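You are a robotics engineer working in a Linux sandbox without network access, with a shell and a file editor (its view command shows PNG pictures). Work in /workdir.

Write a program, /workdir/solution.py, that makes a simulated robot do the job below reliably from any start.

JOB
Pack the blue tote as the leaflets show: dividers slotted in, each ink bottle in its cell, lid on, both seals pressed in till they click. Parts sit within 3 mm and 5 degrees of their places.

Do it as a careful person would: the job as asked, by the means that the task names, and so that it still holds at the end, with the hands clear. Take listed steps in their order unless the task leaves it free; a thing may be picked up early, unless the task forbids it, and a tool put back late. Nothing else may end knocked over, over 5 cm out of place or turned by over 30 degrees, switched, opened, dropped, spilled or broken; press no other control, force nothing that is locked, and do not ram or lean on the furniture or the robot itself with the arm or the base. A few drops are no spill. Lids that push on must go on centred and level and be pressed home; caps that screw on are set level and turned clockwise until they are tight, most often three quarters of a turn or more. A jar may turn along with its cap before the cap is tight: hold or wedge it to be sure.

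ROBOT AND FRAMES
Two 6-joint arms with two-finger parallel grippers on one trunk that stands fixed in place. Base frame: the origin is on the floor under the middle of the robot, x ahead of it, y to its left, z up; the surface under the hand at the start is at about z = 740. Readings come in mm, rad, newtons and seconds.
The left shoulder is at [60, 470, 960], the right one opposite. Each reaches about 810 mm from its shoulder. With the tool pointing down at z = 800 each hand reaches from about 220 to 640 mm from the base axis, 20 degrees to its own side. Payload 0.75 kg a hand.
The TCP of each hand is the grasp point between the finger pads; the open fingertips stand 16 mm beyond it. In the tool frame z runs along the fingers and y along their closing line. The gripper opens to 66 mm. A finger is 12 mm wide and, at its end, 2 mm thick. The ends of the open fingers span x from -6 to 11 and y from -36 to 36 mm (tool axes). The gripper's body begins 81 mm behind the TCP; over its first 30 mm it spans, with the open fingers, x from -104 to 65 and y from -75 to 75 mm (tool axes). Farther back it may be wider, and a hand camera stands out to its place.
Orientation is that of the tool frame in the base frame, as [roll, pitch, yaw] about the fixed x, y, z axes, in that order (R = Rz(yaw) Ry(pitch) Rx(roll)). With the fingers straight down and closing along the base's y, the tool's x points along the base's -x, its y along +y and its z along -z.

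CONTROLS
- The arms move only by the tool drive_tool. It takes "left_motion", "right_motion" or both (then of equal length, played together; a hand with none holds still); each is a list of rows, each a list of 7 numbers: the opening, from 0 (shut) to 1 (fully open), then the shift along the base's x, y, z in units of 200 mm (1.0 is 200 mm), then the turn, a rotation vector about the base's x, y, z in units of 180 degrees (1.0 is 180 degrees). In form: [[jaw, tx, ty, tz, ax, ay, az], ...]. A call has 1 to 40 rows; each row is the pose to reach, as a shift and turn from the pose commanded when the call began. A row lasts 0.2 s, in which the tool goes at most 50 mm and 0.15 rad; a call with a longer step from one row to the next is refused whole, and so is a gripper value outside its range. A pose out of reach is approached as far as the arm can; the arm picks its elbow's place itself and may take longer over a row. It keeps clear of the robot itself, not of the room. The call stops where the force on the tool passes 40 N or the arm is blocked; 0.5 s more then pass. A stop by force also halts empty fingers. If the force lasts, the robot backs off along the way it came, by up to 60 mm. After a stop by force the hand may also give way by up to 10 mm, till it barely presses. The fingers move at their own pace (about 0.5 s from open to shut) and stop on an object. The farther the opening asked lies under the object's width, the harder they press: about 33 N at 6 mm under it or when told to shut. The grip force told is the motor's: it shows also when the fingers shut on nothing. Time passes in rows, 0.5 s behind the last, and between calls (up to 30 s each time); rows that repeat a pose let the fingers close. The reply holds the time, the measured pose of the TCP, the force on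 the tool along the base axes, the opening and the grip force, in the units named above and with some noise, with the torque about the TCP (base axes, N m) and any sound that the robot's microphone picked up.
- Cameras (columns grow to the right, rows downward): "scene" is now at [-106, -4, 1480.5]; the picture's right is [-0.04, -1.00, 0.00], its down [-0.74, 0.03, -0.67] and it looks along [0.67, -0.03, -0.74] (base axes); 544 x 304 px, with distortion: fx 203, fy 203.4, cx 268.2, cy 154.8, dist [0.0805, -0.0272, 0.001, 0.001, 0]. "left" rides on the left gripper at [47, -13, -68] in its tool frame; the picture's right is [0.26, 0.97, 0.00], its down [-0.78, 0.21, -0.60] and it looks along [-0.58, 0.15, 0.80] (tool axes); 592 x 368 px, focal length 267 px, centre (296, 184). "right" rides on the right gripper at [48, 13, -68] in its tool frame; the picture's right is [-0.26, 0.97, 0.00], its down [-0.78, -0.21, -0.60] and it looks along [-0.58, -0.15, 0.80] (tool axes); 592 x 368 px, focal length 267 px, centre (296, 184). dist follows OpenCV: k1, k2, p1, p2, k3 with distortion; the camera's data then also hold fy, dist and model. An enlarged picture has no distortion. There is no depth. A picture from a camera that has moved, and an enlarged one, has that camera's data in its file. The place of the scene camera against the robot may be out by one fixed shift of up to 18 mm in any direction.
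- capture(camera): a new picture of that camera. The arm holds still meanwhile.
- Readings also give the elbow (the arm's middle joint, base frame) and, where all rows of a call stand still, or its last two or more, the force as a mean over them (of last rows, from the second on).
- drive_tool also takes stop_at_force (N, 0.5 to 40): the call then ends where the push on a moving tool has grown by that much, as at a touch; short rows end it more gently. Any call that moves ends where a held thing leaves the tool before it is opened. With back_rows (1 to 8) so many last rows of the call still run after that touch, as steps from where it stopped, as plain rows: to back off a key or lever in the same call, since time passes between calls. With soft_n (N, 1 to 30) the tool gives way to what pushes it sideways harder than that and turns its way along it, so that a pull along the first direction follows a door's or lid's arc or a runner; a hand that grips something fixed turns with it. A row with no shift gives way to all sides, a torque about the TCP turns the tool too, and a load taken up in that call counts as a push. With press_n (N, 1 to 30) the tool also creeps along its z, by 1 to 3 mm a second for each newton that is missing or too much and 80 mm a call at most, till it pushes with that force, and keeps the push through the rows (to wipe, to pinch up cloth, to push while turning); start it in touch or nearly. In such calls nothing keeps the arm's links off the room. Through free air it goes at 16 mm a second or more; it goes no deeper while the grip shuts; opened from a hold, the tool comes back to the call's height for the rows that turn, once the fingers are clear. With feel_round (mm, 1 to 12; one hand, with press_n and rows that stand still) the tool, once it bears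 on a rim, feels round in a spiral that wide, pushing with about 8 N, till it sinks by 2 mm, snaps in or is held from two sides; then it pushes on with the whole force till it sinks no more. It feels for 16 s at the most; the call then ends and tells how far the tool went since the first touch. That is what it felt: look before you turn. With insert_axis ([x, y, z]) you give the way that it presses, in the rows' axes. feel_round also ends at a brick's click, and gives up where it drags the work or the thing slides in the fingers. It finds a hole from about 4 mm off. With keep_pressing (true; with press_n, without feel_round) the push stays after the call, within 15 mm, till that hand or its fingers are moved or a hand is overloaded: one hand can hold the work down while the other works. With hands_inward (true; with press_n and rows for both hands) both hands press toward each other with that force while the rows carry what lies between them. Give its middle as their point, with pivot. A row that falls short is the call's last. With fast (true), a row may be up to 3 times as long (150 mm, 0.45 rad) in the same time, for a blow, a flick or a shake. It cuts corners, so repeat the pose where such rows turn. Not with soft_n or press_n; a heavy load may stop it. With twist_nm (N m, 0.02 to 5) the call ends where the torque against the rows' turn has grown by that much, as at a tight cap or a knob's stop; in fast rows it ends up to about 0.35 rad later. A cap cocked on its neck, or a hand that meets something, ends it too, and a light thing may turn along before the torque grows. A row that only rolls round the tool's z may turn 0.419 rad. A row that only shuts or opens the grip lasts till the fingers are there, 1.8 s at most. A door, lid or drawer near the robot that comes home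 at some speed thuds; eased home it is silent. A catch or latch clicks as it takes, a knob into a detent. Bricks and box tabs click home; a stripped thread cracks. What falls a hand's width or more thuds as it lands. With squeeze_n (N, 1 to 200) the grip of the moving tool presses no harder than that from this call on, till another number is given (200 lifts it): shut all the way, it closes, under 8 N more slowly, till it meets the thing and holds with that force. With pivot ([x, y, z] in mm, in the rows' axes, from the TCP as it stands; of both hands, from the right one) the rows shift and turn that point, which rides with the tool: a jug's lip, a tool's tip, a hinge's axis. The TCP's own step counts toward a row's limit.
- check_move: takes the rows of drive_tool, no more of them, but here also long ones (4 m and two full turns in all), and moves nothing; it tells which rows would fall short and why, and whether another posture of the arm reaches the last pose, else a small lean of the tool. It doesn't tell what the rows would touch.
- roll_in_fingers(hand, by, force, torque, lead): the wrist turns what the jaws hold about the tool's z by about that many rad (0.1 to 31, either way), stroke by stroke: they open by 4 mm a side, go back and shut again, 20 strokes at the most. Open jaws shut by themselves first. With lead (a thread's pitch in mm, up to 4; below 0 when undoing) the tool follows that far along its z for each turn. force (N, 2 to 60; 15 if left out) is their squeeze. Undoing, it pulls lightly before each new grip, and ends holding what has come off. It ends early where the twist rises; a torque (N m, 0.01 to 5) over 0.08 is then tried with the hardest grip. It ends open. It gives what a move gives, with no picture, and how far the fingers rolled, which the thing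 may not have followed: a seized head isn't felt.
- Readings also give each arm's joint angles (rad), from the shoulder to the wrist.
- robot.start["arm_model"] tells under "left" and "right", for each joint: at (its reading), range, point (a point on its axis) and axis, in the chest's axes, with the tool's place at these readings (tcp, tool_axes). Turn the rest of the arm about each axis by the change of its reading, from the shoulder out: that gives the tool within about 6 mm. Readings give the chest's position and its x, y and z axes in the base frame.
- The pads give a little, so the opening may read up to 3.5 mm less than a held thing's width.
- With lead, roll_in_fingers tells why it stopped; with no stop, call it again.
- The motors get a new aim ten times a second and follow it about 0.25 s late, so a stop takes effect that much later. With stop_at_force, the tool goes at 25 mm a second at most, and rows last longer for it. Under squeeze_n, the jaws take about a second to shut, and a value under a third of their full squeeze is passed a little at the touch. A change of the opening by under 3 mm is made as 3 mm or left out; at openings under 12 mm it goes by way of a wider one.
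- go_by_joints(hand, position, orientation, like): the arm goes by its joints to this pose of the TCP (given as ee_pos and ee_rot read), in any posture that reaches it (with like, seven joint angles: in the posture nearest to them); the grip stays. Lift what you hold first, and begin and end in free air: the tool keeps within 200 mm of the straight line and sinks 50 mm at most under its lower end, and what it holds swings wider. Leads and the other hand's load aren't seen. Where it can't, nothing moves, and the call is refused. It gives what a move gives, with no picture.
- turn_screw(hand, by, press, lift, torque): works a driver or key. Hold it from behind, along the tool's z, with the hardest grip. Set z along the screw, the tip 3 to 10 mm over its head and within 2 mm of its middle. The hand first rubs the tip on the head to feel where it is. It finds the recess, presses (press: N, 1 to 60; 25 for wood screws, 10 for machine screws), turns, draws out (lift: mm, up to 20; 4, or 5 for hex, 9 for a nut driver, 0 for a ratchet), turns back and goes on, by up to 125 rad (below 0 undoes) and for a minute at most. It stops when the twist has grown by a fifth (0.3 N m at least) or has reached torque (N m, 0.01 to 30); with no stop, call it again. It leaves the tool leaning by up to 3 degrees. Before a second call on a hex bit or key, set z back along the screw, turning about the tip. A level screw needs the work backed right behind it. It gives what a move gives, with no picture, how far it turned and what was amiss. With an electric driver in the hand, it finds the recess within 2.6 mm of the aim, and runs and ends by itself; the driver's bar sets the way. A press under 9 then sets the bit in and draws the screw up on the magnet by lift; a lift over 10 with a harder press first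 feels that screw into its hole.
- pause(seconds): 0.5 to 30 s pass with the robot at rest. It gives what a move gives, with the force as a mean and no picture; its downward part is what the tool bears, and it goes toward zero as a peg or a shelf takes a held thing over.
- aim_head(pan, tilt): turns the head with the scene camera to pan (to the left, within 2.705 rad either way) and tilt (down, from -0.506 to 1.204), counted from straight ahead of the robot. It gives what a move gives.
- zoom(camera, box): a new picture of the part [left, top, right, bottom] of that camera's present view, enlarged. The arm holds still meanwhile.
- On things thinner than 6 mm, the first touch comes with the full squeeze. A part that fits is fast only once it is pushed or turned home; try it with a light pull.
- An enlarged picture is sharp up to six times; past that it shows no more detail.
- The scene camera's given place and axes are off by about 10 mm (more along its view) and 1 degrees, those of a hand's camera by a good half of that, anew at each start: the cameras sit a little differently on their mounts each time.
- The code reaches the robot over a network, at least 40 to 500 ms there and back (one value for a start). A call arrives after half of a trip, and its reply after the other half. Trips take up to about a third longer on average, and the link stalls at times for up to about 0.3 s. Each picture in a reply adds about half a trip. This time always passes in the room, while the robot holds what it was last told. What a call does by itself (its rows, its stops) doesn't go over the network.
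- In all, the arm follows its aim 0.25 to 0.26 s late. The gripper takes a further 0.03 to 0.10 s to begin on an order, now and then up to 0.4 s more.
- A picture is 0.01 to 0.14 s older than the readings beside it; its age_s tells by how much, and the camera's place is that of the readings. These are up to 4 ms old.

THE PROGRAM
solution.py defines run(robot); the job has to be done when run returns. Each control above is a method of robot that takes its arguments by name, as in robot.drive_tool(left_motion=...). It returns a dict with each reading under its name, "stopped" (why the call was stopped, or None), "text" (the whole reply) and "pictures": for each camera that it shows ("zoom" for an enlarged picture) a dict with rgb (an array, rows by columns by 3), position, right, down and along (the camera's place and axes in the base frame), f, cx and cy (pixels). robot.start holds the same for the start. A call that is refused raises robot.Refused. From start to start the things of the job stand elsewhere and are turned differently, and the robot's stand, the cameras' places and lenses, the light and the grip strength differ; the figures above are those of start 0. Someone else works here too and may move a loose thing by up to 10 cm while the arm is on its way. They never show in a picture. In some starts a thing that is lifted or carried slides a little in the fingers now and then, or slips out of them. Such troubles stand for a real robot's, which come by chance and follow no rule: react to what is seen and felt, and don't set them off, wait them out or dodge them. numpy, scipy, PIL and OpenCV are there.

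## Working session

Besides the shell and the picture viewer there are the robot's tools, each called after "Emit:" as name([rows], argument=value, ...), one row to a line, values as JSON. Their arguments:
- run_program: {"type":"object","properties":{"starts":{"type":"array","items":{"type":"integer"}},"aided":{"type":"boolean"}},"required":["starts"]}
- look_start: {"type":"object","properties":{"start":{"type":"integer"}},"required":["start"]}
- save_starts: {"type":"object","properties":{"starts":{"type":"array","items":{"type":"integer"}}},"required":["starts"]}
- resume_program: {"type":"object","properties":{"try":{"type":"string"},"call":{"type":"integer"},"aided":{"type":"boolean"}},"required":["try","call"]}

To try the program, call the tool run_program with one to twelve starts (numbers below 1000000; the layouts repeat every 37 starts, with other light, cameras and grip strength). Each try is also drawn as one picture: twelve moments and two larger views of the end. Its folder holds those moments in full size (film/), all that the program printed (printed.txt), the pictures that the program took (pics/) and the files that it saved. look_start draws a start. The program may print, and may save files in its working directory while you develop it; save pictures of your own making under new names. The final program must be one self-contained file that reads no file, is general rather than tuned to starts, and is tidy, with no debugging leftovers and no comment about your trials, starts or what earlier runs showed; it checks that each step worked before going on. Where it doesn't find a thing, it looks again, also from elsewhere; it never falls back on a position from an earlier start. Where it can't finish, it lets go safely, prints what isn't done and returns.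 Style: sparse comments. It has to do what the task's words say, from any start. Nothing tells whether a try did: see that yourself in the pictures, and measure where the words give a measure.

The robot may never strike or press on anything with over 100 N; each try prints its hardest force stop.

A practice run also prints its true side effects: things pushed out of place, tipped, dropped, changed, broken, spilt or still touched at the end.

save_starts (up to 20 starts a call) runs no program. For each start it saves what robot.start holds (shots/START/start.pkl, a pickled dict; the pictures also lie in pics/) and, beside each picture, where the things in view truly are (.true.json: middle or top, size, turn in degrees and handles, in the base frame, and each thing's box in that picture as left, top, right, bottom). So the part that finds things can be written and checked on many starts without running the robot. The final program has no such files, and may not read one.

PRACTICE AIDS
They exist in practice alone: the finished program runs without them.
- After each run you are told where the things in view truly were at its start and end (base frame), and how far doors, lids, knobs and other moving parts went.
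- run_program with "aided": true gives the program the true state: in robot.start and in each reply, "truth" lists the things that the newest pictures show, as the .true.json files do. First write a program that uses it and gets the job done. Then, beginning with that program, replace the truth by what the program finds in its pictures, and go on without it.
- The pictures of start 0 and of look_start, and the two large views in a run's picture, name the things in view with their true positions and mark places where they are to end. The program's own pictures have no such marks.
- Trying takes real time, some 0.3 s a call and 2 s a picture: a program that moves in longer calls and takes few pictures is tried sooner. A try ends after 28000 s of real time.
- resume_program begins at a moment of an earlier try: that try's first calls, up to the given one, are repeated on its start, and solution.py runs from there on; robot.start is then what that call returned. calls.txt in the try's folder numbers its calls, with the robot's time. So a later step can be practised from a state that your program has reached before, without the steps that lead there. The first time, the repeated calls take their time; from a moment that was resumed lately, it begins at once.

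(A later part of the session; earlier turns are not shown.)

```bash
cd /workdir && sed -n 1050,1560p solution.py
```

```text
                          for yaw in np.arange(yaws) * 2 * np.pi / yaws / (2 if shape is LID else 1)])
        poses = poses[self.table.margin(poses[:, :3, 3]) > min(shape.radius, 60) + 35]
        if self.top is not self.tote:
            poses = np.array(list(poses) + [self.tote.pose @ flat(s * x, 0, yaw, RIM + 4) @ base for s in (1, -1) for x in (82, 95, 108)
                                            for yaw in np.arange(16) * np.pi / 8])
        relief = self.relief(poses, [thing], keep_off)
        points = shape.skin[::3]
        points = apply(inv(base), apply(base, points) * [1, 1, 0] + 17 * Z)
        return poses[relief.rise(poses, points, 16)[0] < 0]

    def stopover(self, thing, onward, keep_off=(), bound=np.inf, lying=False):
        """The move to the free pose from which the onward cost, by hand and grip, is least."""
        poses, source = self.rests(thing, keep_off, lying or thing.shape is SEAL), self.source(thing)
        if not len(poses) or source.table().min() == np.inf:
            return None
        rest = Access(thing.shape, poses, 35)
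        later = self.relief(poses, [thing], keep_off[-1:])
        trip = np.linalg.norm(poses[:, :2, 3] - thing.pose[:2, 3], axis=1) / 600
        total = lambda t: (t + source.table()).min((1, 2)) + (t + onward).min((1, 2)) + trip + REGRASP
        hope, best = total(rest.table()), None
        for rows in np.array_split(np.argsort(hope), len(poses) // 16 + 1)[:25]:
            if hope[rows[0]] >= bound - 0.5:
                break
            cost = total(rest.crowd(later, rows).table())[rows]
            if cost.min() < bound:
                bound, best = cost.min(), Move(thing, source, rest, rows[cost.argmin()])
                best.cost = bound
        return best

    def rake(self, seal):
        """The push that brings a hemmed-in seal to where it can be gripped."""
        others, everything = self.relief(seal.pose, [seal]), self.relief(seal.pose, [])
        draws = self.rng.uniform((0, -0.9, -0.3, 11, -3, -4, 15), (2 * np.pi, 0.9, 0.5, 34, 3, 2, 80), (8000, 7))
        T = np.array([flat(0, 0, way, 0) @ pose((-back, side, up), ry(-lean) @ leaning(np.pi / 2, tilt, k % 2 * np.pi))
                      for k, (way, tilt, lean, back, side, up, far) in enumerate(draws)])
        T = shifted(T, apply(seal.pose, 24 * Z)) @ pose((-3, 0, -15.5))
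        strains = np.array([strain(hand, T) for hand in HANDS])
        cost = strains.min(0) + everything.crowding(T, 0) + np.abs(draws[:, 3:]) @ [0.05, 0.2, 0, 0.02]
        for i in np.argsort(cost)[:np.sum(cost < 8)]:
            way, back, far, h = rz(draws[i, 0])[:, 0], draws[i, 3], draws[i, 6], strains[:, i].argmin()
            track, sweep = (np.array([shifted(P, s * way) for s in np.linspace(0, length, 14)])
                            for P, length in ((seal.pose, far), (T[i], far + back - 9)))
            if others.rise(track, SEAL.core, 1).max() < 0 and (others.crowding(sweep, 0) + strain(HANDS[h], sweep)).max() < 5:
                before, after = self.table.margin(track[[0, -1], :3, 3])
                if after > min(40, before + 5) and Access(SEAL, track[-1:], 35).crowd(others).cost.min() < 3.5:
                    return Push(seal, HANDS[h], T[i], (far + back - 9) * way)
        return None

    def astray(self, thing):
        """Whether the thing is in or on the tote."""
        x, y, z = np.abs(apply(inv(self.tote.pose) @ thing.pose, thing.shape.middle))
        return x < 134 and y < 70 or x < 185 and y < 95 and z > RIM

    def blocks(self, thing, k):
        """Whether the thing is in or over place k."""
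        P = apply(inv(self.tote.pose @ PLACES[k][2]) @ thing.pose, thing.shape.core)[:, :2]
        return (np.abs(P) < PLACES[k][1].corners.max(0)[:2] + 3).all(1).mean() > 0.15

    def pack(self):
        """The cheapest move of the present step: straight into the tote, or to a stopover."""
        relief = self.relief(self.tote.pose @ np.array([PLACES[k][2] for k in self.now]), [])
        targets = {k: Access(PLACES[k][1], [self.tote.pose @ PLACES[k][2]], lift_of(PLACES[k][1]), True).crowd(relief) for k in self.now}
        pairs = [(t, k, targets[k]) for k in self.now for t in ([self.begun.thing] if self.begun else self.strays or self.loose)
                 if t.shape is PLACES[k][1] and not any(self.blocks(s, k) for s in self.strays if s is not t)]
        pairs = [(t, k, target) for t, k, target in pairs if not self.begun and self.blocks(t, k)] or pairs
        best = min((Move(t, self.source(t), target, place=k) for t, k, target in pairs), key=lambda m: m.cost, default=None)
        best = best if best and best.cost < np.inf else None
        for t, k, target in sorted(pairs, key=lambda p: self.source(p[0]).table().min() + p[2].table().min()):
            bound = best.cost - 1 if best else np.inf
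            if self.source(t).table().min() + target.table().min() + REGRASP < bound and t.shape not in DIVIDERS:
                best = self.stopover(t, target.table(), bound=bound) or best
        for t, k, target in pairs:
            if not best and t.shape not in DIVIDERS and self.source(t).table().min() > 3:
                best = self.stopover(t, np.minimum(target.table(), 2 * REGRASP))
        return best

    def unload(self, thing):
        """The move that sets the thing down anywhere; a bottle that cannot be stood up is laid down."""
        onward = [0 if grip.final else REGRASP for grip in grips(thing.shape)]
        return self.stopover(thing, onward) or thing.shape in BOTTLES and self.stopover(thing, onward, lying=True)

    def retrieval(self, stray, poses):
        """What it would cost to take the stray thing with the tote at each pose."""
        access, relief = Access(stray.shape, poses @ inv(self.tote.pose) @ stray.pose, 35), self.relief(stray.pose, [stray])
        tight = [relief.crowding(stray.pose @ way[None], access.grips[g].width + 8)[0] for way, g in zip(access.ways, access.grip)]
        return 2 * (access.cost + tight).min((0, 2), initial=np.inf)

    def outlook(self, poses, forced):
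        """What the rest of the job would cost with the tote at its present pose and at each berth."""
        stages, doable = np.zeros((3, len(poses))), np.zeros(len(poses), bool)
        for (step, shape), places in itertools.groupby(self.todo, lambda k: PLACES[k][:2]):
            places = list(places)
            reach = [(self.begun.hold if self.begun and t is self.begun.thing else Access(shape, [t.pose], 35)).table()[0]
                     for t in self.loose if t.shape is shape]
            known = len(reach)
            reach += [np.full((2, 1), REGRASP)] * (len(places) - known)
            regrasp, handover = DETOURS.get(shape, (REGRASP + 1, REGRASP + 2))
            costs = []
            for k in places:
                table = np.concatenate([placing(k, poses[:1]), placing_at_berths(k)])
                costs.append([np.min([(table + r).min((1, 2)), (table.min(2) + r.min(1)).min(1) + regrasp,
                                      table.min((1, 2)) + handover + forced * MISSING], 0) for r in reach])
            costs = np.minimum(costs, MISSING * (3 if step > 2 else 1))
            doable |= (costs[:, :known] < MISSING).any((0, 1)) & (places[0] in self.now)
            stages[STAGE[step]] += np.min([costs[range(len(places)), order].sum(0)
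                                           for order in itertools.permutations(range(len(reach)), len(places))], 0)
        doable &= poses[:, 0, 3] < max(self.tote.pose[0, 3], 560) + 10
        cost = np.zeros(len(poses))
        for stage in range(2, STAGE[PLACES[self.now[0]][0]], -1):
            cost = np.minimum(cost + stages[stage], (cost + stages[stage]).min() + DRAG + (0, 2, 24)[stage])
        return np.where(doable, cost + stages[STAGE[PLACES[self.now[0]][0]]], np.inf)

    def picks(self, thing):
        """The best tool poses for taking the thing, and their costs, if only the rack and the holder stood near."""
        access = Access(thing.shape, [thing.pose], 35)
        access.crowd(self.relief(thing.pose, [t for t in self.things if t.shape not in (RACK, HOLDER)]), most=10)
        cost = access.cost.min(0)[0]
        best = np.argsort(cost)[:min(40, np.sum(cost < np.inf))]
        return (thing.pose @ access.ways)[best], cost[best] / 3

    def shift(self, barren=()):
        """The move that brings the tote to a better pose or clears the room round it; barren are poses to be left."""
        poses = np.concatenate([[self.tote.pose], BERTHS])
        cost = self.retrieval(self.strays[0], poses) if self.strays else self.outlook(poses, len(barren) > 0)
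        start, bound, best = self.tote.pose, np.inf, None
        others = [t for t in self.things if t is not self.tote and t.place is None and t not in self.strays]
        picks = {t: self.picks(t) for t in others if t in self.loose and t.shape not in DIVIDERS}
        empty, bare, closed = (Relief([self.tote, Thing(LID, start @ flat(0, 0, 0, RIM - 6))][:n], start) for n in range(3))
        tight = lambda relief, t, T: (relief.crowding(start @ inv(T) @ picks[t][0], grips(t.shape)[0].width + 8) + picks[t][1]).min(initial=9)
        shut = lambda T: [t for t in picks if tight(closed if t.shape is SEAL else bare, t, T) > tight(empty, t, T) + 1.3]
        way = np.linalg.norm(poses[:, :2, 3] - start[:2, 3], axis=1)
        cost[1:] += DRAG + sum(0.4 if t.shape in DIVIDERS else 2 for t in self.things if t.place is not None) + way[1:] / 200
        for T in barren:
            cost[np.linalg.norm(poses[:, :2, 3] - T[:2, 3], axis=1) < 30 * len(barren)] = np.inf
        for i in np.argsort(cost):
            if cost[i] >= bound:
                break
            path = line(start, poses[i], 15)
            blockers = [t for t in others if norm(t.pose[:2, 3] - poses[i, :2, 3]) < 200 + t.shape.radius + way[i]
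                        and clearance(t, path) < min(12 if t.group else 8, clearance(t, [start]) - 1)]
            total = cost[i] + REGRASP * len(blockers)
            if total >= bound or any(t not in picks or self.source(t).table().min() == np.inf for t in blockers):
                continue
            for t in shut(poses[i]):
                if t not in blockers:
                    free = self.source(t).table().min() < np.inf
                    blockers += [t] * bool(free)
                    total += REGRASP if free else MISSING
            move = self.haul(path, blockers) if i else None
            total += move.cost / 2 if i else 0
            if total < bound:
                bound, best = total, (move, blockers, path)
        move, blockers, path = best or (None, [], None)
        for t in blockers:
            onward = np.min([placing(k, path[-1][None])[0] for k in range(len(PLACES)) if PLACES[k][1] is t.shape], 0)
            aside = self.stopover(t, np.minimum(onward, REGRASP + 1), path)
            if aside:
                return aside
        return None if blockers else move

    def haul(self, path, cleared):
        """The move that drags the tote along the path, by its wall or by the lid's handle."""
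        relief = self.relief(path + [self.tote.pose], [t for t in self.things if t.group is TOTE or t in cleared])
        ends = [self.reach(self.top, T @ inv(self.tote.pose) @ self.top.pose).crowd(relief) for T in (self.tote.pose, path[-1])]
        lever = (self.top.pose @ ends[0].ways)[:, :3, 3] - self.tote.pose[:3, 3]
        step, swing = (path[-1] - self.tote.pose)[:3, 3], 85 * wrap(yaw_of(path[-1]) - yaw_of(self.tote.pose))
        twist = np.abs(np.cross(lever, step)[:, 2] - 85 * swing) + 0.15 * np.maximum(0, -lever @ step)
        weight = 1 + 0.3 * sum(t.place is not None and t.shape in BOTTLES for t in self.things)
        ends[0].cost = ends[1].cost = (ends[0].cost + ends[1].cost + (weight * twist / np.hypot(norm(step), swing) / 70) ** 2) / 2
        return Move(self.top, *ends)

    def next(self, left):
        """left are the poses that the tote has been dragged from since something was last packed."""
        if self.begun and self.begun.thing.shape not in DIVIDERS:
            return self.pack() or self.unload(self.begun.thing)
        if self.strays and not self.begun:
            return self.pack() or self.strays[0].shape not in DIVIDERS and self.unload(self.strays[0]) or self.shift(left + [self.tote.pose])
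        hemmed = [t for t in self.loose if t.shape is SEAL and not self.begun and (t.failures > 2 or self.source(t).table().min() == np.inf)]
        eager = not (left or self.begun) and self.top is self.tote
        move = next(filter(None, map(self.rake, hemmed)), None) or eager and self.shift() or self.pack()
        if not move and (self.begun or any(len(self.picks(t)[0]) for t in self.loose for k in self.now if t.shape is PLACES[k][1])):
            return self.shift(left + [self.tote.pose])
        return move


# ---------------------------------------------------------------- the table and what is on it

SLOTS = [(LONG, flat(0, 36, 0, 8))] + [(SHORT, flat(x, y, 0, 8)) for x, y in ((-78, 0), (78, 0), (-78, -36), (78, -36))]
# For each kind of thing: how many there are, and the heights, half size and roundness of the patch that it shows.
KINDS = {TOTE: (1, [50], (135, 100), False), RACK: (1, [25], (150, 60), False), LID: (1, [12], (162, 70), False),
         HOLDER: (1, [18], (48, 19), False), **{BOTTLE[c]: (2, [42, 52, 64], (22, 22), True) for c in ("green", "yellow", "red")},
         BOTTLE["black"]: (2, [12, 30, 46, 62], (22, 22), True), SEAL: (2, [10], (11, 11), True)}
REVERSED = pose((0, 0, 48), rx(np.pi))
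AROUND = [0 * X] + [r * rz(k * np.pi / 3 + a) @ X for r, a in ((0.22, 0), (0.44, np.pi / 6)) for k in range(6)]
SLANTS = [np.eye(3)] + [rz(k * np.pi / 5) @ ry(tilt * DEG) for tilt in (28, 56, 84, 112) for k in range(10)]
FOREARM = Shape("link", None, [block((0, 300), (-35, 35), (-35, 35))])


class Room:
    """Knows the arms, the cameras and the things, and looks at them."""

    def __init__(self, robot):
        self.robot, self.rig = robot, Rig(robot.start)
        self.arms = {hand: Arm(robot, hand) for hand in HANDS}
        self.things, self.casts, self.held, self.trims, self.last, self.table = [], {}, {}, {}, None, None
        self.tote, self.fallen, self.rng = Thing(TOTE, flat(520, 0, np.pi / 2)), set(), np.random.default_rng(1)
        self.frames = {hand: robot.start["pictures"][hand] for hand in HANDS}

    def rest_joints(self, hand):
        """At rest a hand keeps out of the way, and its camera watches the tote from the side."""
        x, y = np.clip(self.tote.pose[:2, 3], (470, -240), (600, 240))
        across = max(260, 370 + SIDE[hand] * y)
        R = rx(SIDE[hand] * np.arctan2(across, 340)) @ DOWN
        return inverse(hand, self.lookout(hand, (x, y, TABLE + RIM), R, 1.05 * np.hypot(across, 340), 0.4))

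    def bodies(self, camera):
        for hand, (thing, grip) in self.held.items():
            thing.pose = self.arms[hand].tool() @ inv(grip)
        found = [(t, t.shape, t.pose) for t in self.things] + [("trunk", TRUNK, np.eye(4))]
< truncated lines 220-243 >
... half)
            box = [float(v) for v in np.r_[middle - half, middle + half]]
            picture = self.robot.zoom(camera=camera, box=box)["pictures"]["zoom"]
        view = View(picture, camera, self.arms[camera].q if camera in HANDS else None)
        view.pose, view.bodies = self.rig.camera(camera, view.q), self.bodies(camera)
        view.vague = [thing for thing, grip in self.held.values()]
        if camera in self.trims:
            view.pose, view.trimmed = self.trims[camera] @ view.told, True
        self.balance(view)
        return view

    def balance(self, view):
        """The camera's colour cast and the picture's brightness, told by the bare table."""
        casts = self.casts.setdefault(view.camera, [])
        P = MAP[40:240:5, 130:630:5].reshape(-1, 3)
        P = P[view.inside(view.project(P))]
        P = P[~view.covered(P, grow=8)]
        if len(P) > 40:
            rgb = lookup(cv2.blur(view.rgb, (3, 3)), view.project(P)[None])[0]
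            hue, middle = chroma(rgb), TABLE_HUE + (np.median(casts, 0) if casts else 0)
            for width in (0.25, 0.15, 0.1, 0.08):
                bare = np.linalg.norm(hue - middle, axis=1) < width
                middle = np.median(hue[bare], 0) if bare.any() else middle
            if bare.mean() > 0.3:
                view.level = np.median(rgb[bare, 0])
                if bare.sum() > 150:
                    casts.append(middle - TABLE_HUE)
        if casts:
            view.cast = np.median(casts, 0).astype(np.float32)

    def overview(self):
        half = np.array([(x, y, TABLE + 30) for x in (280, 760) for y in (0, 630)] + [(210, 300, TABLE)])
        return [self.snap("scene", half * [1, s, 1]) for s in (1, -1)]

    def unexplained(self, view, colour, shady=True):
        """Where the view shows the colour and no known body accounts for it, nor, if shady, a body's shaded side."""
        shown = np.maximum(view.member(colour), view.member("grey") if colour == "black" else 0)
        known = [(t, t.shape, t.pose) for t in self.things if t.group is not TOTE or colour != self.top().shape.colour]
        for owner, shape, T in [b for b in view.bodies if isinstance(b[0], str)] + known:
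            if shape.colour == colour or colour in ("grey", "black") and (shady or not shape.colour):
                for solid in shape.solids:
                    view.blot(shown, apply(T, solid.corners))
        return shown

    def plan_view(self, views, colour, heights):
        """How much each map cell, taken at these heights, shows the colour where no known body accounts for it."""
        total, count = np.zeros((2,) + MAP.shape[:2], np.float32)
        for view in views:
            shown = self.unexplained(view, colour)
            for height in heights:
                uv = view.project(MAP + height * Z)
                total += lookup(shown, uv) * view.inside(uv)
                count += view.inside(uv)
        return total / np.maximum(count, 1)

    def measure_table(self, views):
        """The part of the table that lies before the leaflets."""
        bare = cv2.morphologyEx((self.plan_view(views, "table", [0]) > 0.3).astype(np.uint8), cv2.MORPH_OPEN, np.ones((7, 7)))
        parts = cv2.connectedComponents(bare)[1]
        central = np.bincount(parts[MAP_X < 680][:, np.abs(MAP_Y) < 430].ravel())
        bare = np.isin(parts, 1 + np.flatnonzero(central[1:] > 1500))
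        area = cv2.fillConvexPoly(np.zeros(bare.shape, np.uint8), cv2.convexHull(np.argwhere(bare)[:, ::-1].astype(np.int32)), 1)
        far = max(MAP_X[area.any(1)][0] + 440, np.percentile((bare * MAP_X[:, None]).max(0)[np.abs(MAP_Y) < 300], 70))
        area[MAP_X > far] = 0
        self.table = Table(2 * cv2.distanceTransform(np.pad(area, 1), cv2.DIST_L2, 3)[1:-1, 1:-1], far)

    def spots(self, views, colour, heights, half, round_=False, most=5):
        """Likely places (x, y, yaw) of a patch of this colour and half size."""
        shown = self.plan_view(views, colour, heights)
        n = int(norm(half) / 2) + 22
        grid = 2.0 * np.stack(np.mgrid[-n:n + 1, -n:n + 1], -1)
        yaws, scores = [0.0] if round_ else np.arange(30) * np.pi / 30, []
        for yaw in yaws:
            local = np.abs(grid @ rz(yaw)[:2, :2])
            out = np.linalg.norm(local, axis=2) - half[0] if round_ else (local - half).max(2)
            core, halo = out < 0, (out > 14) & (out < 32)
            scores.append(cv2.filter2D(shown, -1, (core / core.sum() - 0.6 * halo / halo.sum()).astype(np.float32)))
        scores = np.array(scores)
        best, found = scores.max(0), []
        best[self.table.inland < 0.6 * min(half) if self.table else MAP_X > 700] = 0
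        while len(found) < most and best.max() > 0.15:
            i, j = np.unravel_index(best.argmax(), best.shape)
            found.append((MAP_X[i], MAP_Y[j], yaws[scores[:, i, j].argmax()]))
            best[np.linalg.norm(MAP - MAP[i, j], axis=2) < max(22, 1.6 * min(half))] = 0
        return found

    def begin(self):
        for hand, arm in self.arms.items():
            arm.home(self.rest_joints(hand))
        self.robot.aim_head(pan=0.0, tilt=0.85)
        self.frames["scene"] = self.robot.capture(camera="scene")["pictures"]["scene"]
        self.rig.head = camera_of(self.frames["scene"])
        self.moor()
        for hand in HANDS:
            for attempt in range(4):
                before = copy.deepcopy(self.rig)
                if self.calibrate(hand):
                    break
                self.rig = before
                self.moor()
            else:
                raise Trouble(f"the {hand} arm could not be calibrated")
        for hand, arm in self.arms.items():
            arm.offset = self.rig.offset(hand)
        self.measure_table(self.overview())

    def guesses(self, top, views):
        """Poses at which the tote or its lid may stand, each with a close view."""
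        (heights, half), z, was = KINDS[top.shape][1:3], top.pose[2, 3], yaw_of(top.pose)
        for x, y, yaw in self.spots(views, top.shape.colour, np.add(heights, z - TABLE), half, most=3):
            T = flat(x, y, was + wrap(yaw - was, np.pi), z)
            view = self.close_up(Thing(top.shape, T), margin=50)
            for swing in (0, 8, -8, 16, -16, 24, -24):
                yield T @ flat(0, 0, swing * DEG, 0), view

    def moor(self):
        """Finds the tote, by which the arms are calibrated."""
        self.things = []
        for attempt in range(3):
            for T, view in self.guesses(self.tote, self.overview()):
                self.rig.moor(T)
                if self.rig.learn(view, self.tote):
                    self.tote.pose, self.things = self.rig.tote(), [self.tote]
                    return
        raise Trouble("the tote is not to be seen")

    def lookout(self, hand, target, R, distance, up=0.33):
        """The tool pose that has the target in the open part of the hand camera's picture."""
        return pose(target - R @ apply(self.rig.lens(hand), distance * unit([0, -up, 1])), R)

    def calibrate(self, hand):
        """Views the tote from several poses; tells whether that worked and the tote has stayed where it was."""
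        arm, rig = self.arms[hand], self.rig
        target, home = apply(rig.tote(), RIM * Z), bearing_of(hand, rig.tote()[:3, 3])
        T = np.array([self.lookout(hand, target, leaning(home + b, t, r), d)
                      for b, t, r, d in self.rng.uniform((-1, 0, -1.7, 270), (1, 1.1, 1.7, 430), (500, 4))])
        T = T[(strain(hand, T) < 2.2) & (T[:, 2, 3] > TABLE + 200) & (T[:, 1, 3] * SIDE[hand] < 120)][:60]
        choices = [(q, rig.slopes(hand, q, False)[1]) for q in inverses(hand, T)[0]]
        noise, views, spare = spread(0.5, 0.5, 0.6, 0.15, 0.12, 0.08), [], max(0, len(choices) - 11)
        while len(choices) > spare and len(views) < 7:
            worth = [np.linalg.slogdet(J @ rig.doubt @ J.T + noise)[1] - 0.5 * np.abs(q - arm.q).max() for q, J in choices]
            arm.jaw = OPEN if len(views) < 4 else 44
            arm.swing(choices.pop(int(np.argmax(worth)))[0], pace=40)
            view = self.snap(hand)
            if rig.learn(view, self.tote):
                views.append((view, round(arm.width)))
        fingers = 0
        for view, width in views:
            view.pose = rig.camera(hand, view.q)
            fingers += rig.learn(view, Thing(gripper(width), None))
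        arm.jaw = OPEN
        arm.swing(self.rest_joints(hand), pace=40)
        self.tote.pose = rig.tote()
        fit = Fit(TOTE, self.tote.pose, resting(self.tote, 4, 2), [self.close_up(self.tote)], self.tote)
        return len(views) >= 5 and fingers >= 2 and fit.sure() and norm(gap(self.tote.pose, fit.pose)[:3]) < 2.5

    def bulk(self, arm):
        """Points on the gripper and its load, and the things that they have to clear."""
        points, load = np.vstack(hand_skin(round(max(arm.jaw, arm.width))))[::3], None
        if arm.hand in self.held:
            load, grip = self.held[arm.hand]
            points = np.vstack([points, apply(inv(grip), load.shape.skin)])
        return points, [t for t in self.things if t is not load] + self.table.fixtures

    def above(self, arm, T, margin=8):
        """The lowest tool pose over T that is clear of everything."""
        points, things = self.bulk(arm)
        return shifted(T, max(0, Relief(things, T).rise(T[None], points, margin).max()) * Z)

    def travel(self, arm, goal, pace=35.0):
        """Takes the tool to the goal, high enough to clear everything on the way."""
        if arm.adrift:
            with contextlib.suppress(self.robot.Refused):
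                arm.home(arm.q)
        hand, start = arm.hand, arm.tool()
        self.trims.pop(hand, None)
        points, things = self.bulk(arm)
        relief = Relief(things, [flat(x, y, 0) for x in (0, 900) for y in (-900, 900)])
        lows = [apply(T, points)[:, 2].min() for T in (start, goal)]
        far = norm((start - goal)[:2, 3]) > 150
        for level in np.arange(TABLE + RIM + 8 if far else min(lows + [1000]), 1100, 12):
            a, b = (arm.joints(within_reach(hand, shifted(T, (level - low) * Z)) if level > low else T) for T, low in zip((start, goal), lows))
            T = np.array([forward(hand, q + arm.offset) for q in np.linspace(a, b, int(np.abs(b - a).max() / 0.04) + 2)])
            if relief.rise(T, points, 16).max() <= 0:
                break
        stops = [q for q, low in zip((a, b), lows) if level > low + 1]
        must(arm.swing(*stops, arm.joints(goal), pace=pace), "the arm was stopped")

    def rest(self, hand):
        arm = self.arms[hand]
        if np.abs(arm.q - self.rest_joints(hand)).max() > 0.05:
            self.travel(arm, forward(hand, self.rest_joints(hand) + arm.offset), 45)
        if hand not in self.held and arm.jaw < OPEN:
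            arm.grip(OPEN, 3)

    def vantage(self, hand, points, choices, but=None):
        """Of (tool pose, cost) choices, the best one from which the hand's camera sees the points."""
        T, cost = np.reshape([c[0] for c in choices], (-1, 4, 4)), np.array([c[1] for c in choices])
        cost = cost + strain(hand, T)
        T, cost = T[cost < np.inf], cost[cost < np.inf]
        if not len(T):
            return None
        cost += np.where(Relief(self.things + self.table.fixtures, T).rise(T, np.vstack(hand_skin(OPEN))[::3], 16)[0] < 0, 0, np.inf)
        for other, arm in self.arms.items():
            if other != hand:
                body = np.linspace(arm.tool()[:3, 3], links(other, arm.q)[1], 4)
                apart = [np.linalg.norm(T[:, None, :3, 3] - back * T[:, None, :3, 2] - body, axis=2).min(1) for back in (0, 100, 200)]
                cost[np.min(apart, 0) < 210] = np.inf
        view, best, bound = View(self.frames[hand], hand), None, np.inf
        still = [b for b in self.bodies(hand) if b[0] != hand]
        for i in np.argsort(cost)[:40]:
            if cost[i] >= bound:
                break
            view.pose, view.bodies = T[i] @ self.rig.lens(hand), still + [(hand, gripper(round(self.arms[hand].jaw), True), T[i])]
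            seen = (view.inside(view.project(points), 8) & ~view.covered(points, but)).mean()
            if cost[i] + 8 * (1 - seen) < bound and seen > 0.3:
                best, bound = T[i], cost[i] + 8 * (1 - seen)
        return best

    def find(self, shape):
        return [t for t in self.things if t.shape is shape]

    def top(self):
        """The tote, or its lid once that is on."""
        return next((t for t in self.find(LID) if t.place is not None), self.tote)

    def shove(self, thing, T):
        step = T @ inv(thing.pose)
        for t in {thing} | {t for t in self.things if thing.group and t.group is thing.group}:
            t.pose = step @ t.pose

    def refit(self, thing, view, mm, deg, around=True):
        """Fits the thing near its pose, a seal either way round, and moves it there if it is really seen."""
        shape, views = thing.shape, [view]
        fit = Fit(shape, thing.pose, resting(thing, mm, deg), views, thing)
        if around and shape.profiles and fit.share < 0.75:
            doubt = resting(thing, shape.radius / 11, deg, 3 if view.camera in HANDS else 0.6)
            fits = [Fit(shape, shifted(thing.pose, shape.radius * d), doubt, views, thing) for d in AROUND]
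            fit = max([fit] + [f for f in fits if f.share > 0.7 and f.score > fit.score + 8 and f.sure()], key=lambda f: f.score)
        if shape is SEAL:
            other = Fit(SEAL, fit.pose @ REVERSED, resting(thing, mm, deg), views, thing)
            fit = other if other.score > fit.score + 8 else fit
        if not fit.sure() or thing is not self.tote and not self.coverage(thing, fit.pose, views) > 0.22:
            return None
        if thing in self.things:
            self.shove(thing, fit.pose)
        thing.pose = fit.pose
        return fit

    @staticmethod
    def coverage(thing, T, views, least=1):
        """How much of the thing's visible surface, at the pose T, has its colour."""
        P, shown = apply(T, thing.shape.core), []
        for view in views:
            seen = view.inside(view.project(P)) & ~view.covered(P, thing)
            if seen.any():
                shown += list(lookup(view.member(thing.shape.colour), view.project(P[seen])[None])[0])
        return np.mean(shown) if len(shown) >= least else np.nan

    def close_up(self, thing, camera="scene", margin=12):
        corners = thing.shape.corners
        return self.snap(camera, apply(thing.pose, corners + margin * np.sign(corners - thing.shape.middle)))

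    def register(self, views, mark):
        """Corrects the views' poses by a thing whose place is known; gives those that can be relied on."""
        fits = {}
        for view in views:
            doubt = spread(1.2, 1.2, 0.3, 0.05, 0.05, 0.3) if view.trimmed else spread(1.5, 1.5, 1, 0.25, 0.25, 0.4)
            doubt = moved(doubt, pose(-mark.shape.middle))
```

```bash
cd /workdir && sed -n 1560,2052p solution.py
```

```text
            doubt = moved(doubt, pose(-mark.shape.middle))
            if view.camera in HANDS and not view.trimmed:
                doubt += moved(spread(0.3, 0.3, 0.3, 0.2, 0.2, 0.2), inv(view.pose) @ mark.pose)
            fits[view] = Fit(mark.shape, mark.pose, doubt, [view], mark)
        good = [view for view, fit in fits.items() if fit.sure(20)]
        must(good or all(fit.expected < 60 for fit in fits.values()), f"the {mark.name} is not where it was")
        for view in good:
            view.pose = mark.pose @ inv(fits[view].pose) @ view.pose
        return [view for view in views if view in good or view.trimmed]

    def watch(self, margin=12):
        """Ties the resting cameras to the tote, and gives their views of it."""
        top = self.top()
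        views = self.register([self.close_up(top, camera, margin) for camera in ("scene",) + HANDS if camera not in self.held], top)
        self.trims = {view.camera: view.pose @ inv(view.told) for view in views}
        return views

    def stirred(self, thing, views):
        """Whether the picture has changed where the thing stands."""
        P, changes = apply(thing.pose, thing.shape.skin), []
        for old, new in zip(self.last, views):
            seen = new.inside(new.project(P)) & ~new.covered(P, thing) & ~old.covered(P, thing)
            if seen.any():
                a, b = (lookup(cv2.blur(v.rgb, (3, 3)), new.project(P[seen])[None])[0] / v.level for v in (old, new))
                changes += list(np.abs(a - b).max(1) > 0.1 + 0.15 * np.minimum(a, b).max(1))
        return len(changes) > 0.25 * len(P) and np.mean(changes) > 0.15

    def lacking(self):
        counts = {**{shape: kind[0] for shape, kind in KINDS.items()}, LONG: 1, SHORT: 3}
        return [shape for shape, n in counts.items() if sum(t.shape is shape for t in self.things) < n]

    def examine(self, shape, guesses, view, mm, deg):
        """The guesses that fit, with their scores."""
        found = []
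        for T in guesses:
            thing = Thing(shape, T)
            fit = self.refit(thing, view, mm, deg, len(guesses) == 1) and self.refit(thing, view, 2, 3, False)
            if fit:
                found.append((fit.share + self.coverage(thing, thing.pose, [view]), thing))
        return found

    def adopt(self, found):
        for score, thing in sorted(found, key=lambda f: -f[0]):
            core = apply(thing.pose, thing.shape.core)
            taken = max((np.mean(s.distance(apply(inv(t.pose), core)) < 0) for t in self.things for s in t.shape.solids), default=0)
            if score > 0.85 and taken < 0.1 and thing.shape in self.lacking():
                self.things.append(thing)

    def identify(self, shape, x, y, yaw, camera):
        """The poses in which the shape fits at this spot, standing or lying on whatever is there."""
        T = flat(x, y, wrap(yaw + np.pi / 2, np.pi) - np.pi / 2)
        ground = Relief(self.things, T).rise(np.array([shifted(T, 8 * d) for d in (X, -X, Y, -Y)]), [(0, 0, 0)], 1).min() - 1
        T = shifted(T, ground * (ground < 25) * Z)
        view = self.close_up(Thing(shape, T @ LYING[SEAL] if shape is SEAL else T), camera, 25)
        if shape is SEAL:
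            usual, toppled, mm, deg = T @ shape.turns[:12:2] @ LYING[SEAL], [T @ pose(-16 * Z) @ REVERSED], 5, 12
        else:
            usual = [T @ flat(0, 0, swing * DEG, 0) for swing in ((0,) if shape in BOTTLES else (0, 8, -8))]
            toppled, mm, deg = T @ shape.turns[::2] @ LYING[shape] if shape in BOTTLES else [], 11, 4
        found = self.examine(shape, usual, view, mm, deg)
        if shape in self.fallen:
            found += [(score - 0.15, thing) for score, thing in self.examine(shape, toppled, view, mm, 12)]
        return found

    def seek(self, views):
        """Looks in these views for whatever is not known."""
        camera = views[0].camera
        for shape in self.lacking():
            for view in views:
                view.bodies = self.bodies(camera)
            found = []
            if shape in KINDS:
                for spot in self.spots(views, shape.colour, *KINDS[shape][1:]):
                    found += self.identify(shape, *spot, camera)
                    self.adopt([f for f in found if f[0] > 1.5])
                    if shape not in self.lacking():
                        break
            for rack in self.find(RACK):
                for kind, at in SLOTS:
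                    if kind is shape and all(norm((t.pose - rack.pose @ at)[:3, 3]) > 15 for t in self.find(shape)):
                        view = self.close_up(Thing(shape, rack.pose @ at), camera, 25)
                        for score, thing in self.examine(shape, [rack.pose @ at], view, 2, 1):
                            thing.group = RACK
                            found.append((score, thing))
            self.adopt(found)

    def rummage(self, shape):
        """Looks on and in the tote for a fallen thing at any slant, where all the resting cameras see its colour."""
        views = self.watch(45)
        maps = [self.unexplained(view, shape.colour, False) for view in views]
        glow = lambda P: np.prod([0.1 + lookup(shown, view.project(P)) for view, shown in zip(views, maps)], 0).mean(-1)
        middles, found = apply(self.tote.pose, lattice((-170, 170), (-80, 80), (40, 130), 10)), []
        peak = middles[glow(middles[:, None] + shape.core - shape.middle).argmax()]
        doubt = moved(spread(5, 5, 5, 10, 10, 1), pose(-shape.middle))
        for R in SLANTS:
            T = np.array([pose(peak + d, R) @ pose(-shape.middle) for d in lattice((-20, 20), (-20, 20), (-25, 15), 5)])
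            T = T[Relief(self.things, T).rise(T, shape.core, 1)[0] < 5]
            if len(T):
                T = T[glow(np.array([apply(P, shape.core) for P in T])).argmax()]
                found.append(Fit(shape, T, doubt, views))
        for rough in sorted(found, key=lambda f: -f.score)[:1]:
            fit = max((Fit(shape, shifted(rough.pose, shape.radius * d), doubt, views) for d in AROUND), key=lambda f: f.score)
            thing = Thing(shape, fit.pose)
            self.adopt([(fit.share + self.coverage(thing, fit.pose, views), thing)] * (fit.sure(40) and fit.share > 0.65))

    def track_tote(self, views):
        """Finds the tote, open or closed, also where it has been moved to with all that is in it."""
        top = self.top()
        before = top.pose
        if self.refit(top, self.close_up(top), 5, 3):
            return
        for T, view in self.guesses(top, views):
            self.shove(top, T)
            if self.refit(top, view, 25, 4) and self.refit(top, self.close_up(top), 5, 3):
                return
        self.shove(top, before)
        raise Trouble("the tote is not to be seen")

    def survey(self):
        """Brings the places of all things up to date."""
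        for hand in HANDS:
            self.rest(hand)
        self.trims = {}
        views = self.overview()
        self.track_tote(views)
        held = [thing for thing, grip in self.held.values()]
        for thing in [t for t in self.things if t not in held and (not t.group or t.shape is RACK)]:
            if thing.failures or self.stirred(thing, views):
                if not self.refit(thing, self.close_up(thing), 5, 3):
                    self.things = [t for t in self.things if t is not thing and not (thing.shape is RACK and t.group is RACK)]
        self.last = views
        for shape in self.fallen.intersection(self.lacking(), BOTTLES):
            self.rummage(shape)
        self.seek(views)

    def search(self):
        """Looks with the hands' cameras for whatever is not known, most of all where the scene camera cannot see."""
        P = MAP[::10, ::10][self.table.inland[::10, ::10] > 0] + 10 * Z
        for t in self.things:
            P = P[np.min([s.distance(apply(inv(t.pose), P)) for s in t.shape.solids], 0) > 8]
        hidden = self.last[0].covered(P)
        for P in (P[hidden], P, P[hidden], P):
            for hand, arm in self.arms.items():
                mine = P[P[:, 1] * SIDE[hand] < 0]
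                if self.lacking() and len(mine) and hand not in self.held:
                    home = bearing_of(hand, mine.mean(0))
                    choices = [(self.lookout(hand, mine.mean(0), leaning(home + b, t, r), d), 0) for b, t, r, d in self.rng.uniform(
                        (-1, 0, -1.7, 300), (1, 0.8, 1.7, 450), (150, 4))]
                    T = self.vantage(hand, mine, [c for c in choices if c[0][2, 3] > TABLE + 170])
                    if T is not None:
                        self.travel(arm, T)
                        self.seek([self.snap(hand)])
                        self.rest(hand)


# ---------------------------------------------------------------- handling

MASS = {LONG: 0.03, SHORT: 0.015, LID: 0.15, SEAL: 0.0, TOTE: 0.0, **{b: 0.1 for b in BOTTLES}}
# The heights over its place at which a part is lined up and at which it has found its way in.
ENTRY = {LONG: (65, 43), SHORT: (65, 43), LID: (12, 0), SEAL: (20, 7), **{b: (58, 25) for b in BOTTLES}}


class Packer(Room):
    """Carries out the planner's moves."""

    def __init__(self, robot):
        super().__init__(robot)
        self.begun, self.missed, self.fresh, self.left = None, [], None, []

    def visit(self, arm, thing, R):
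        """A view of the thing from close by, with the tool turned as nearly like R as may be."""
        P = apply(thing.pose, thing.shape.core)
        P = P[P[:, 2] >= np.median(P[:, 2])]
        upright = unit(np.cross(R[:, 2], -Z)) * np.arccos(np.clip(-R[2, 2], -1, 1))
        near = 130 + 0.7 * thing.shape.radius
        choices = [(self.lookout(arm.hand, P.mean(0), turn(s * upright) @ R, near + d),
                    d / 60 + 2 * s * norm(upright) + thing.failures * self.rng.random())
                   for d in (0, 30, 70, 120, 180) for s in (0, 0.35, 0.7, 1)]
        T = self.vantage(arm.hand, P, choices, thing)
        if T is None:
            return self.close_up(thing)
        self.travel(arm, T)
        return self.snap(arm.hand) if thing.shape.radius > 50 else self.close_up(thing, arm.hand)

    def surroundings(self, arm, thing):
        """The hand's and the scene camera's views of the thing and the place below the hand."""
        below = arm.tool()[:3, 3] * [1, 1, 0] + [(x, y, TABLE) for x in (-90, 90) for y in (-130, 130)]
        return [self.snap(arm.hand), self.snap("scene", np.vstack([below, apply(thing.pose, thing.shape.corners)]))]

    def check_near(self, thing, views):
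        """Raises Trouble if the thing or a loose neighbour is missing from its place."""
        for t in self.things:
            if t is thing is not self.tote or not t.group and not thing.failures and norm((t.pose - thing.pose)[:2, 3]) < 150 + t.shape.radius:
                must(not self.coverage(t, t.pose, views, len(t.shape.core) / 2) < 0.12, f"the {t.name} is not where it was")

    def opening(self, thing, T, width):
        """How wide the fingers may open round the thing at the tool pose T."""
        if not width:
            return 0
        relief = Relief([t for t in self.things if t is not thing] + self.table.fixtures, T)
        costs = {width + more: relief.crowding(T[None], width + more)[0] for more in (9, 14, 20)}
        return max(w for w, cost in costs.items() if cost <= costs[width + 9] < np.inf or w == width + 9)

    def approach(self, arm, move):
        """Looks at the thing from close by, and brings the fingers down to it."""
        thing, planned = move.thing, move.thing.pose
        mark = self.find(RACK)[0] if thing.group is RACK else thing
        arm.jaw = OPEN
        view = self.visit(arm, thing, (thing.pose @ move.take)[:3, :3])
        must(self.refit(mark, view, 2.5, 1.5 if mark.group else 3), f"the {mark.name} is not where it was")
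        off = gap(planned, thing.pose)
        must(norm(off[:3]) < 12 * (1 + thing.failures) and norm(off[3:]) < 20 * DEG, f"the {thing.name} lies otherwise than it seemed")
        over = within_reach(arm.hand, self.above(arm, thing.pose @ move.take, 16), 595)
        self.travel(arm, over)
        views = self.surroundings(arm, mark)
        self.check_near(mark, views)
        fit = Fit(mark.shape, mark.pose, resting(mark, 1, 0.5 if mark.group else 2), views[:1], mark)
        must(fit.share > (0.6 if mark.shape.radius > 150 else 0.35) or fit.expected < 40, f"the {mark.name} is not where it was")
        if fit.share > 0.7 and fit.count > 30:
            self.shove(mark, fit.pose)
        T = thing.pose @ move.take
        arm.grip(self.opening(thing, T, move.width), 2)
        for height in sorted({self.above(arm, T)[2, 3] - T[2, 3], 12}, reverse=True):
            must(arm.slide(within_reach(arm.hand, shifted(T, height * Z), 597)), "the hand was stopped")
            arm.settle(within_reach(arm.hand, shifted(T, height * Z), 597), 1.0, 3, learn=height > 12)
        must(arm.slide(T, learn=False), "the hand was stopped")
        must(norm(arm.settle(T, 1.0, 3, learn=False) * [0.7, 0.7, 1]) < 3.5, f"the hand does not get round the {thing.name}")

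    def rake(self, arm, move):
        self.approach(arm, move)
        self.things.remove(move.thing)
        arm.slide(shifted(move.thing.pose @ move.take, move.step), 4, learn=False)
        self.withdraw(arm)

    def grasp(self, arm, move):
        thing = move.thing
        self.approach(arm, move)
        grip = inv(thing.pose) @ arm.tool()
        must(max(1.2, 0.78 * move.width - 1) < arm.grip(0) < move.width + 3, f"the {thing.name} is not between the fingers")
        if thing is not self.top():
            self.held[arm.hand] = thing, move.take @ nudge(gap(move.take, grip) * [1, 0, 1, 0, 1, 0])
            thing.group, arm.load, self.begun = None, MASS[thing.shape], move

    def release(self, arm, thing, width):
        if self.held.pop(arm.hand, None):
            self.begun = None
        arm.load = 0.0
        arm.grip(self.opening(thing, arm.tool(), width))
        self.withdraw(arm)

    def withdraw(self, arm):
        over = within_reach(arm.hand, shifted(self.above(arm, arm.tool(), 8), 3 * Z), 595)
        must(arm.slide(over, 8, learn=False), "the hand was stopped")

    def sight(self, arm, mark, error, play, needed=True):
        """Measures how the load sits in the fingers, and gives the tool's true pose within the one that is read."""
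        thing, grip = self.held[arm.hand]
        views = self.surroundings(arm, mark or thing)
        own = views[0]
        own.pose = arm.tool() @ error @ self.rig.lens(arm.hand)
        if mark:
            both = np.vstack([apply(t.pose, t.shape.corners) for t in (thing, mark)])
            views = self.register(views + [self.snap(OTHER[arm.hand], both)], mark)
        else:
            self.check_near(thing, views)
        tool, fits = own.pose @ inv(self.rig.lens(arm.hand)), []
        for mm, deg in ((1.5 * play, play * (0.15 if thing.shape in BOTTLES else 1.5)), (6, 8)):
            doubt = spread(mm, 0.4, mm, min(deg, 0.6), deg, min(deg, 0.6)) + (own not in views) * spread(2, 2, 2, 0.5, 0.5, 0.5)
            fits.append(Fit(thing.shape, tool @ inv(grip), moved(doubt, inv(grip)), views, thing))
        fit = fits[fits[1].share > fits[0].share + 0.1]
        if fit.sure(10):
            self.held[arm.hand] = thing, inv(fit.pose) @ tool
        must(fit.sure(10) or not needed and arm.width > 0.6 * self.begun.width, f"the {thing.name} is not seen in the hand")
        return inv(arm.tool()) @ tool

    def aim(self, arm, goal, height, error):
        """The pose to be read when the load is at this height over the goal."""
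        return shifted(goal @ self.held[arm.hand][1] @ inv(error), height * Z)

    def bring(self, arm, goal, height, error, free=True):
        """Takes the load to this height over the goal; tells how far above that it stays."""
        T = self.aim(arm, goal, height, error)
        must(arm.slide(T, 4, free and height > 10), "the hand was stopped")
        if free:
            arm.settle(T, 0.6, point=apply(inv(T), goal[:3, 3] + height * Z), learn=height > 10)
        return arm.tool()[2, 3] - T[2, 3]

    def entered(self, arm, goal, error):
        """Whether the load stands straight in the mouth of its place."""
        thing, grip = self.held[arm.hand]
        off = inv(goal) @ arm.tool() @ error @ inv(grip)
        return norm(off[:2, 3]) < 3 and off[2, 3] < ENTRY[thing.shape][1] + 4.5 and norm(off[:2, 2]) < 4 * DEG

    def lower(self, arm, goal, mark, error):
        """Leads the load in; tells whether it may be let go. A divider that binds in the fingers slides home by itself."""
        thing = self.held[arm.hand][0]
        inside = ENTRY[thing.shape][1]
        if thing.shape in BOTTLES:
            if self.bring(arm, goal, inside, error) > 5:
                return False
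            early = self.bring(arm, goal, 1.5, error)
            return early < 4 or self.bring(arm, goal, early + 2.5, error) < 4
        if not self.entered(arm, goal, error):
            self.bring(arm, goal, inside, error, False)
        error = self.sight(arm, mark, error, 0.5, False)
        if not self.entered(arm, goal, error):
            return False
        if thing.shape not in DIVIDERS:
            self.press(arm, self.aim(arm, goal, 0, error), 55 if thing.shape is SEAL else 20)
            return thing.shape is LID or arm.snapped
        for height in (32, 21, 11, 2):
            if self.aim(arm, goal, height, error)[2, 3] < arm.tool()[2, 3]:
                if self.bring(arm, goal, height, error, False) > 5 + 5 * min(thing.failures, 2):
                    break
        return arm.follow([arm.q] * 2, learn=False)

    def insert(self, arm, goal, mark):
        """Lines the load up over its place and leads it in; if it catches, tries a little to either side."""
        thing, error = self.held[arm.hand][0], np.eye(4)
        arm.snapped = False
        if thing.shape in DIVIDERS and self.entered(arm, goal, error) and self.lower(arm, goal, mark, error):
            return
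        self.withdraw(arm)
        T, mouth = self.aim(arm, goal, 0, error), ENTRY[thing.shape][0]
        clear = max(mouth, self.above(arm, T)[2, 3] - T[2, 3])
        self.travel(arm, shifted(T, clear * Z), 25)
        sideways = 1.4 * (thing.shape not in BOTTLES) * (X if thing.failures % 2 else Y)
        for goal in (goal, goal @ pose(sideways), goal @ pose(-sideways)):
            error = self.sight(arm, mark, error, 1)
            if clear > mouth + 10:
                self.bring(arm, goal, clear, error)
            self.bring(arm, goal, mouth, error)
            error = self.sight(arm, mark, error, 0.6)
            self.bring(arm, goal, mouth, error)
            if self.lower(arm, goal, mark, error):
                return
            self.bring(arm, goal, clear, error, False)
        raise Trouble(f"the {thing.name} does not go in")

    def press(self, arm, T, most):
        """Pushes straight down at T, harder step by step, till one step past the click; a light push then stays."""
        for force in range(0, most + 1, 5):
            arm.load, last = -force / 9.81, arm.snapped
            if not arm.follow([arm.joints(T)] * 2, learn=False) or last:
                break
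        arm.load = -0.7 * arm.snapped
        arm.follow([arm.q] * 2, learn=False)
        arm.load = 0.0

    def audit(self):
        """Checks the part last packed; before the lid, all the bottles."""
        top, views = self.top(), self.watch()
        packed = [t for t in self.things if t.place is not None and top is self.tote]
        for thing in [t for t in packed if t is self.fresh or t.shape in BOTTLES and self.undone()[0] is LID]:
            T, middle, slotted = thing.pose, thing.shape.middle, thing.shape in DIVIDERS
            wide = spread(0.5, 1, 14, 1, 4, 1) if slotted else spread(5, 5, 3, 3, 3, 1)
            fits = [Fit(thing.shape, T, moved(doubt, pose(-middle)), views, thing) for doubt in (spread(1.5, 1.5, 0.4, 0.2, 0.2, 0.2), wide)]
            fit = fits[fits[1].share > fits[0].share + 0.1]
            miss = gap(T @ pose(middle), fit.pose @ pose(middle))
            slack = 4 if slotted else 2.2 if placing(thing.place, top.pose[None]).min() < 5 else 3
            if fit.share > 0.5 and (norm(miss[int(slotted):3]) > slack or norm(miss[3:5]) > 4 * DEG):
                thing.pose, thing.place, thing.group = fit.pose, None, None
                thing.failures += 1
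            elif fit.share < 0.5 and self.coverage(thing, T, views) < 0.2:
                self.things.remove(thing)
            else:
                thing.failures = 0
        self.fresh = None

    def set_down(self, arm, goal, mark=None):
        self.travel(arm, self.above(arm, self.aim(arm, goal, 0, np.eye(4)), 16), 25)
        error = self.sight(arm, mark, np.eye(4), 1, False)
        self.bring(arm, goal, 6, error)
        self.bring(arm, goal, -1, error, False)

    def carry(self, arm, move):
        thing, mark = move.thing, self.top()
        goal = move.goal @ move.leave @ inv(move.take)
        if move.place is None:
            self.withdraw(arm)
            self.set_down(arm, goal, mark if goal[2, 3] > TABLE + RIM else None)
        else:
            self.insert(arm, goal, mark)
        thing.pose, thing.place, thing.group = goal, move.place, None if move.place is None else TOTE
        self.release(arm, move.thing, move.width)
        if move.place is None:
            thing.failures = 0
        elif thing.shape is SEAL and not arm.snapped:
            thing.place = thing.group = None
            raise Trouble("the seal has come out of its catch")
        else:
            self.fresh, self.left = thing, []

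    def drag(self, arm, move):
        """Pulls in stages, each time aiming ahead by as much as the tote has held the hand back."""
        self.left.append(self.tote.pose)
        goal, lead = move.goal @ inv(move.thing.pose) @ arm.tool(), np.zeros(3)
        for T in line(arm.tool(), goal, 30) + [goal] * 2:
            ahead = shifted(T @ pose(R=turn(lead[2] * T[2, :3])), np.r_[lead[:2], 0])
            slid = arm.slide(within_reach(arm.hand, ahead, 597), 4, learn=False)
            if not slid:
                break
            lag = np.r_[(T - arm.tool())[:2, 3], rotvec(T[:3, :3] @ arm.tool()[:3, :3].T)[2]]
            lead = np.clip(lead + 0.8 * lag, (-20, -20, -0.12), (20, 20, 0.12))
        arm.follow([arm.q] * 2, learn=False)
        self.shove(move.thing, move.goal if slid else arm.tool() @ inv(move.take))
        self.release(arm, move.thing, move.width)

    def perform(self, move):
        arm = self.arms[move.hand]
        if isinstance(move, Push):
            return self.rake(arm, move)
        if arm.hand not in self.held:
            self.grasp(arm, move)
        return self.drag(arm, move) if move.thing is self.top() else self.carry(arm, move)

    def check_hold(self):
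        """Forgets a thing that has slipped out of the fingers."""
        move = self.begun
        if move and self.arms[move.hand].width < max(1.2, 0.6 * move.width):
            self.things.remove(move.thing)
            self.fallen.add(move.thing.shape)
            self.release(self.arms[move.hand], move.thing, move.width)

    def recover(self, move):
        """Draws back after a failed move, keeping hold of what is still in the hand."""
        arm = self.arms[move.hand]
        move.thing.failures += 1
        if arm.hand in self.held:
            self.check_hold()
            self.withdraw(arm)
        else:
            self.release(arm, move.thing, max(move.width, arm.width - 9))

    def forget(self, stuck):
        """Loose things that keep failing, or that no move can be found for, are to be looked for anew."""
        due = [PLACES[k][1] for k in Planner(self.things, self.table).now] if stuck else []
        kept = [thing for thing, grip in self.held.values()] + self.find(RACK)
        self.things = [t for t in self.things if t.group is TOTE or t in kept or t.failures != 4 and t.shape not in due]

    def next_move(self):
        for attempt in range(4):
            with contextlib.suppress(Trouble):
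                self.check_hold()
                self.survey()
                self.forget(attempt % 2)
                if self.lacking() != self.missed or attempt:
                    self.search()
                    self.missed = self.lacking()
                self.audit()
                move = Planner(self.things, self.table, self.begun).next(self.left)
                if move:
                    return move
        raise Trouble(f"no {self.undone()[0].name} is in sight and reach")

    def undone(self):
        return [shape for k, (step, shape, at) in enumerate(PLACES) if all(t.place != k for t in self.things)]

    def work(self):
        self.begin()
        for count in range(70):
            if not self.undone():
                return
            move = self.next_move()
            must(move.thing.failures < 8, f"the {move.thing.name} could not be handled")
            try:
                self.perform(move)
            except (Trouble, self.robot.Refused) as trouble:
                print(f"trying again: {trouble}")
                with contextlib.suppress(Trouble):
                    self.recover(move)

    def finish(self):
        """Puts back whatever is still held, and takes the hands clear."""
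        for hand, arm in self.arms.items():
            with contextlib.suppress(Trouble, self.robot.Refused):
                if hand in self.held:
                    self.set_down(arm, self.begun.origin)
                    self.release(arm, self.begun.thing, self.begun.width)
                if self.table:
                    self.rest(hand)


def run(robot):
    packer = Packer(robot)
    try:
        packer.work()
    except (Trouble, robot.Refused) as trouble:
        print(f"stopped: {trouble}")
    finally:
        packer.finish()
    undone = packer.undone()
    print("not in place: " + ", ".join(shape.name for shape in undone) if undone else "the tote is packed and sealed")
```

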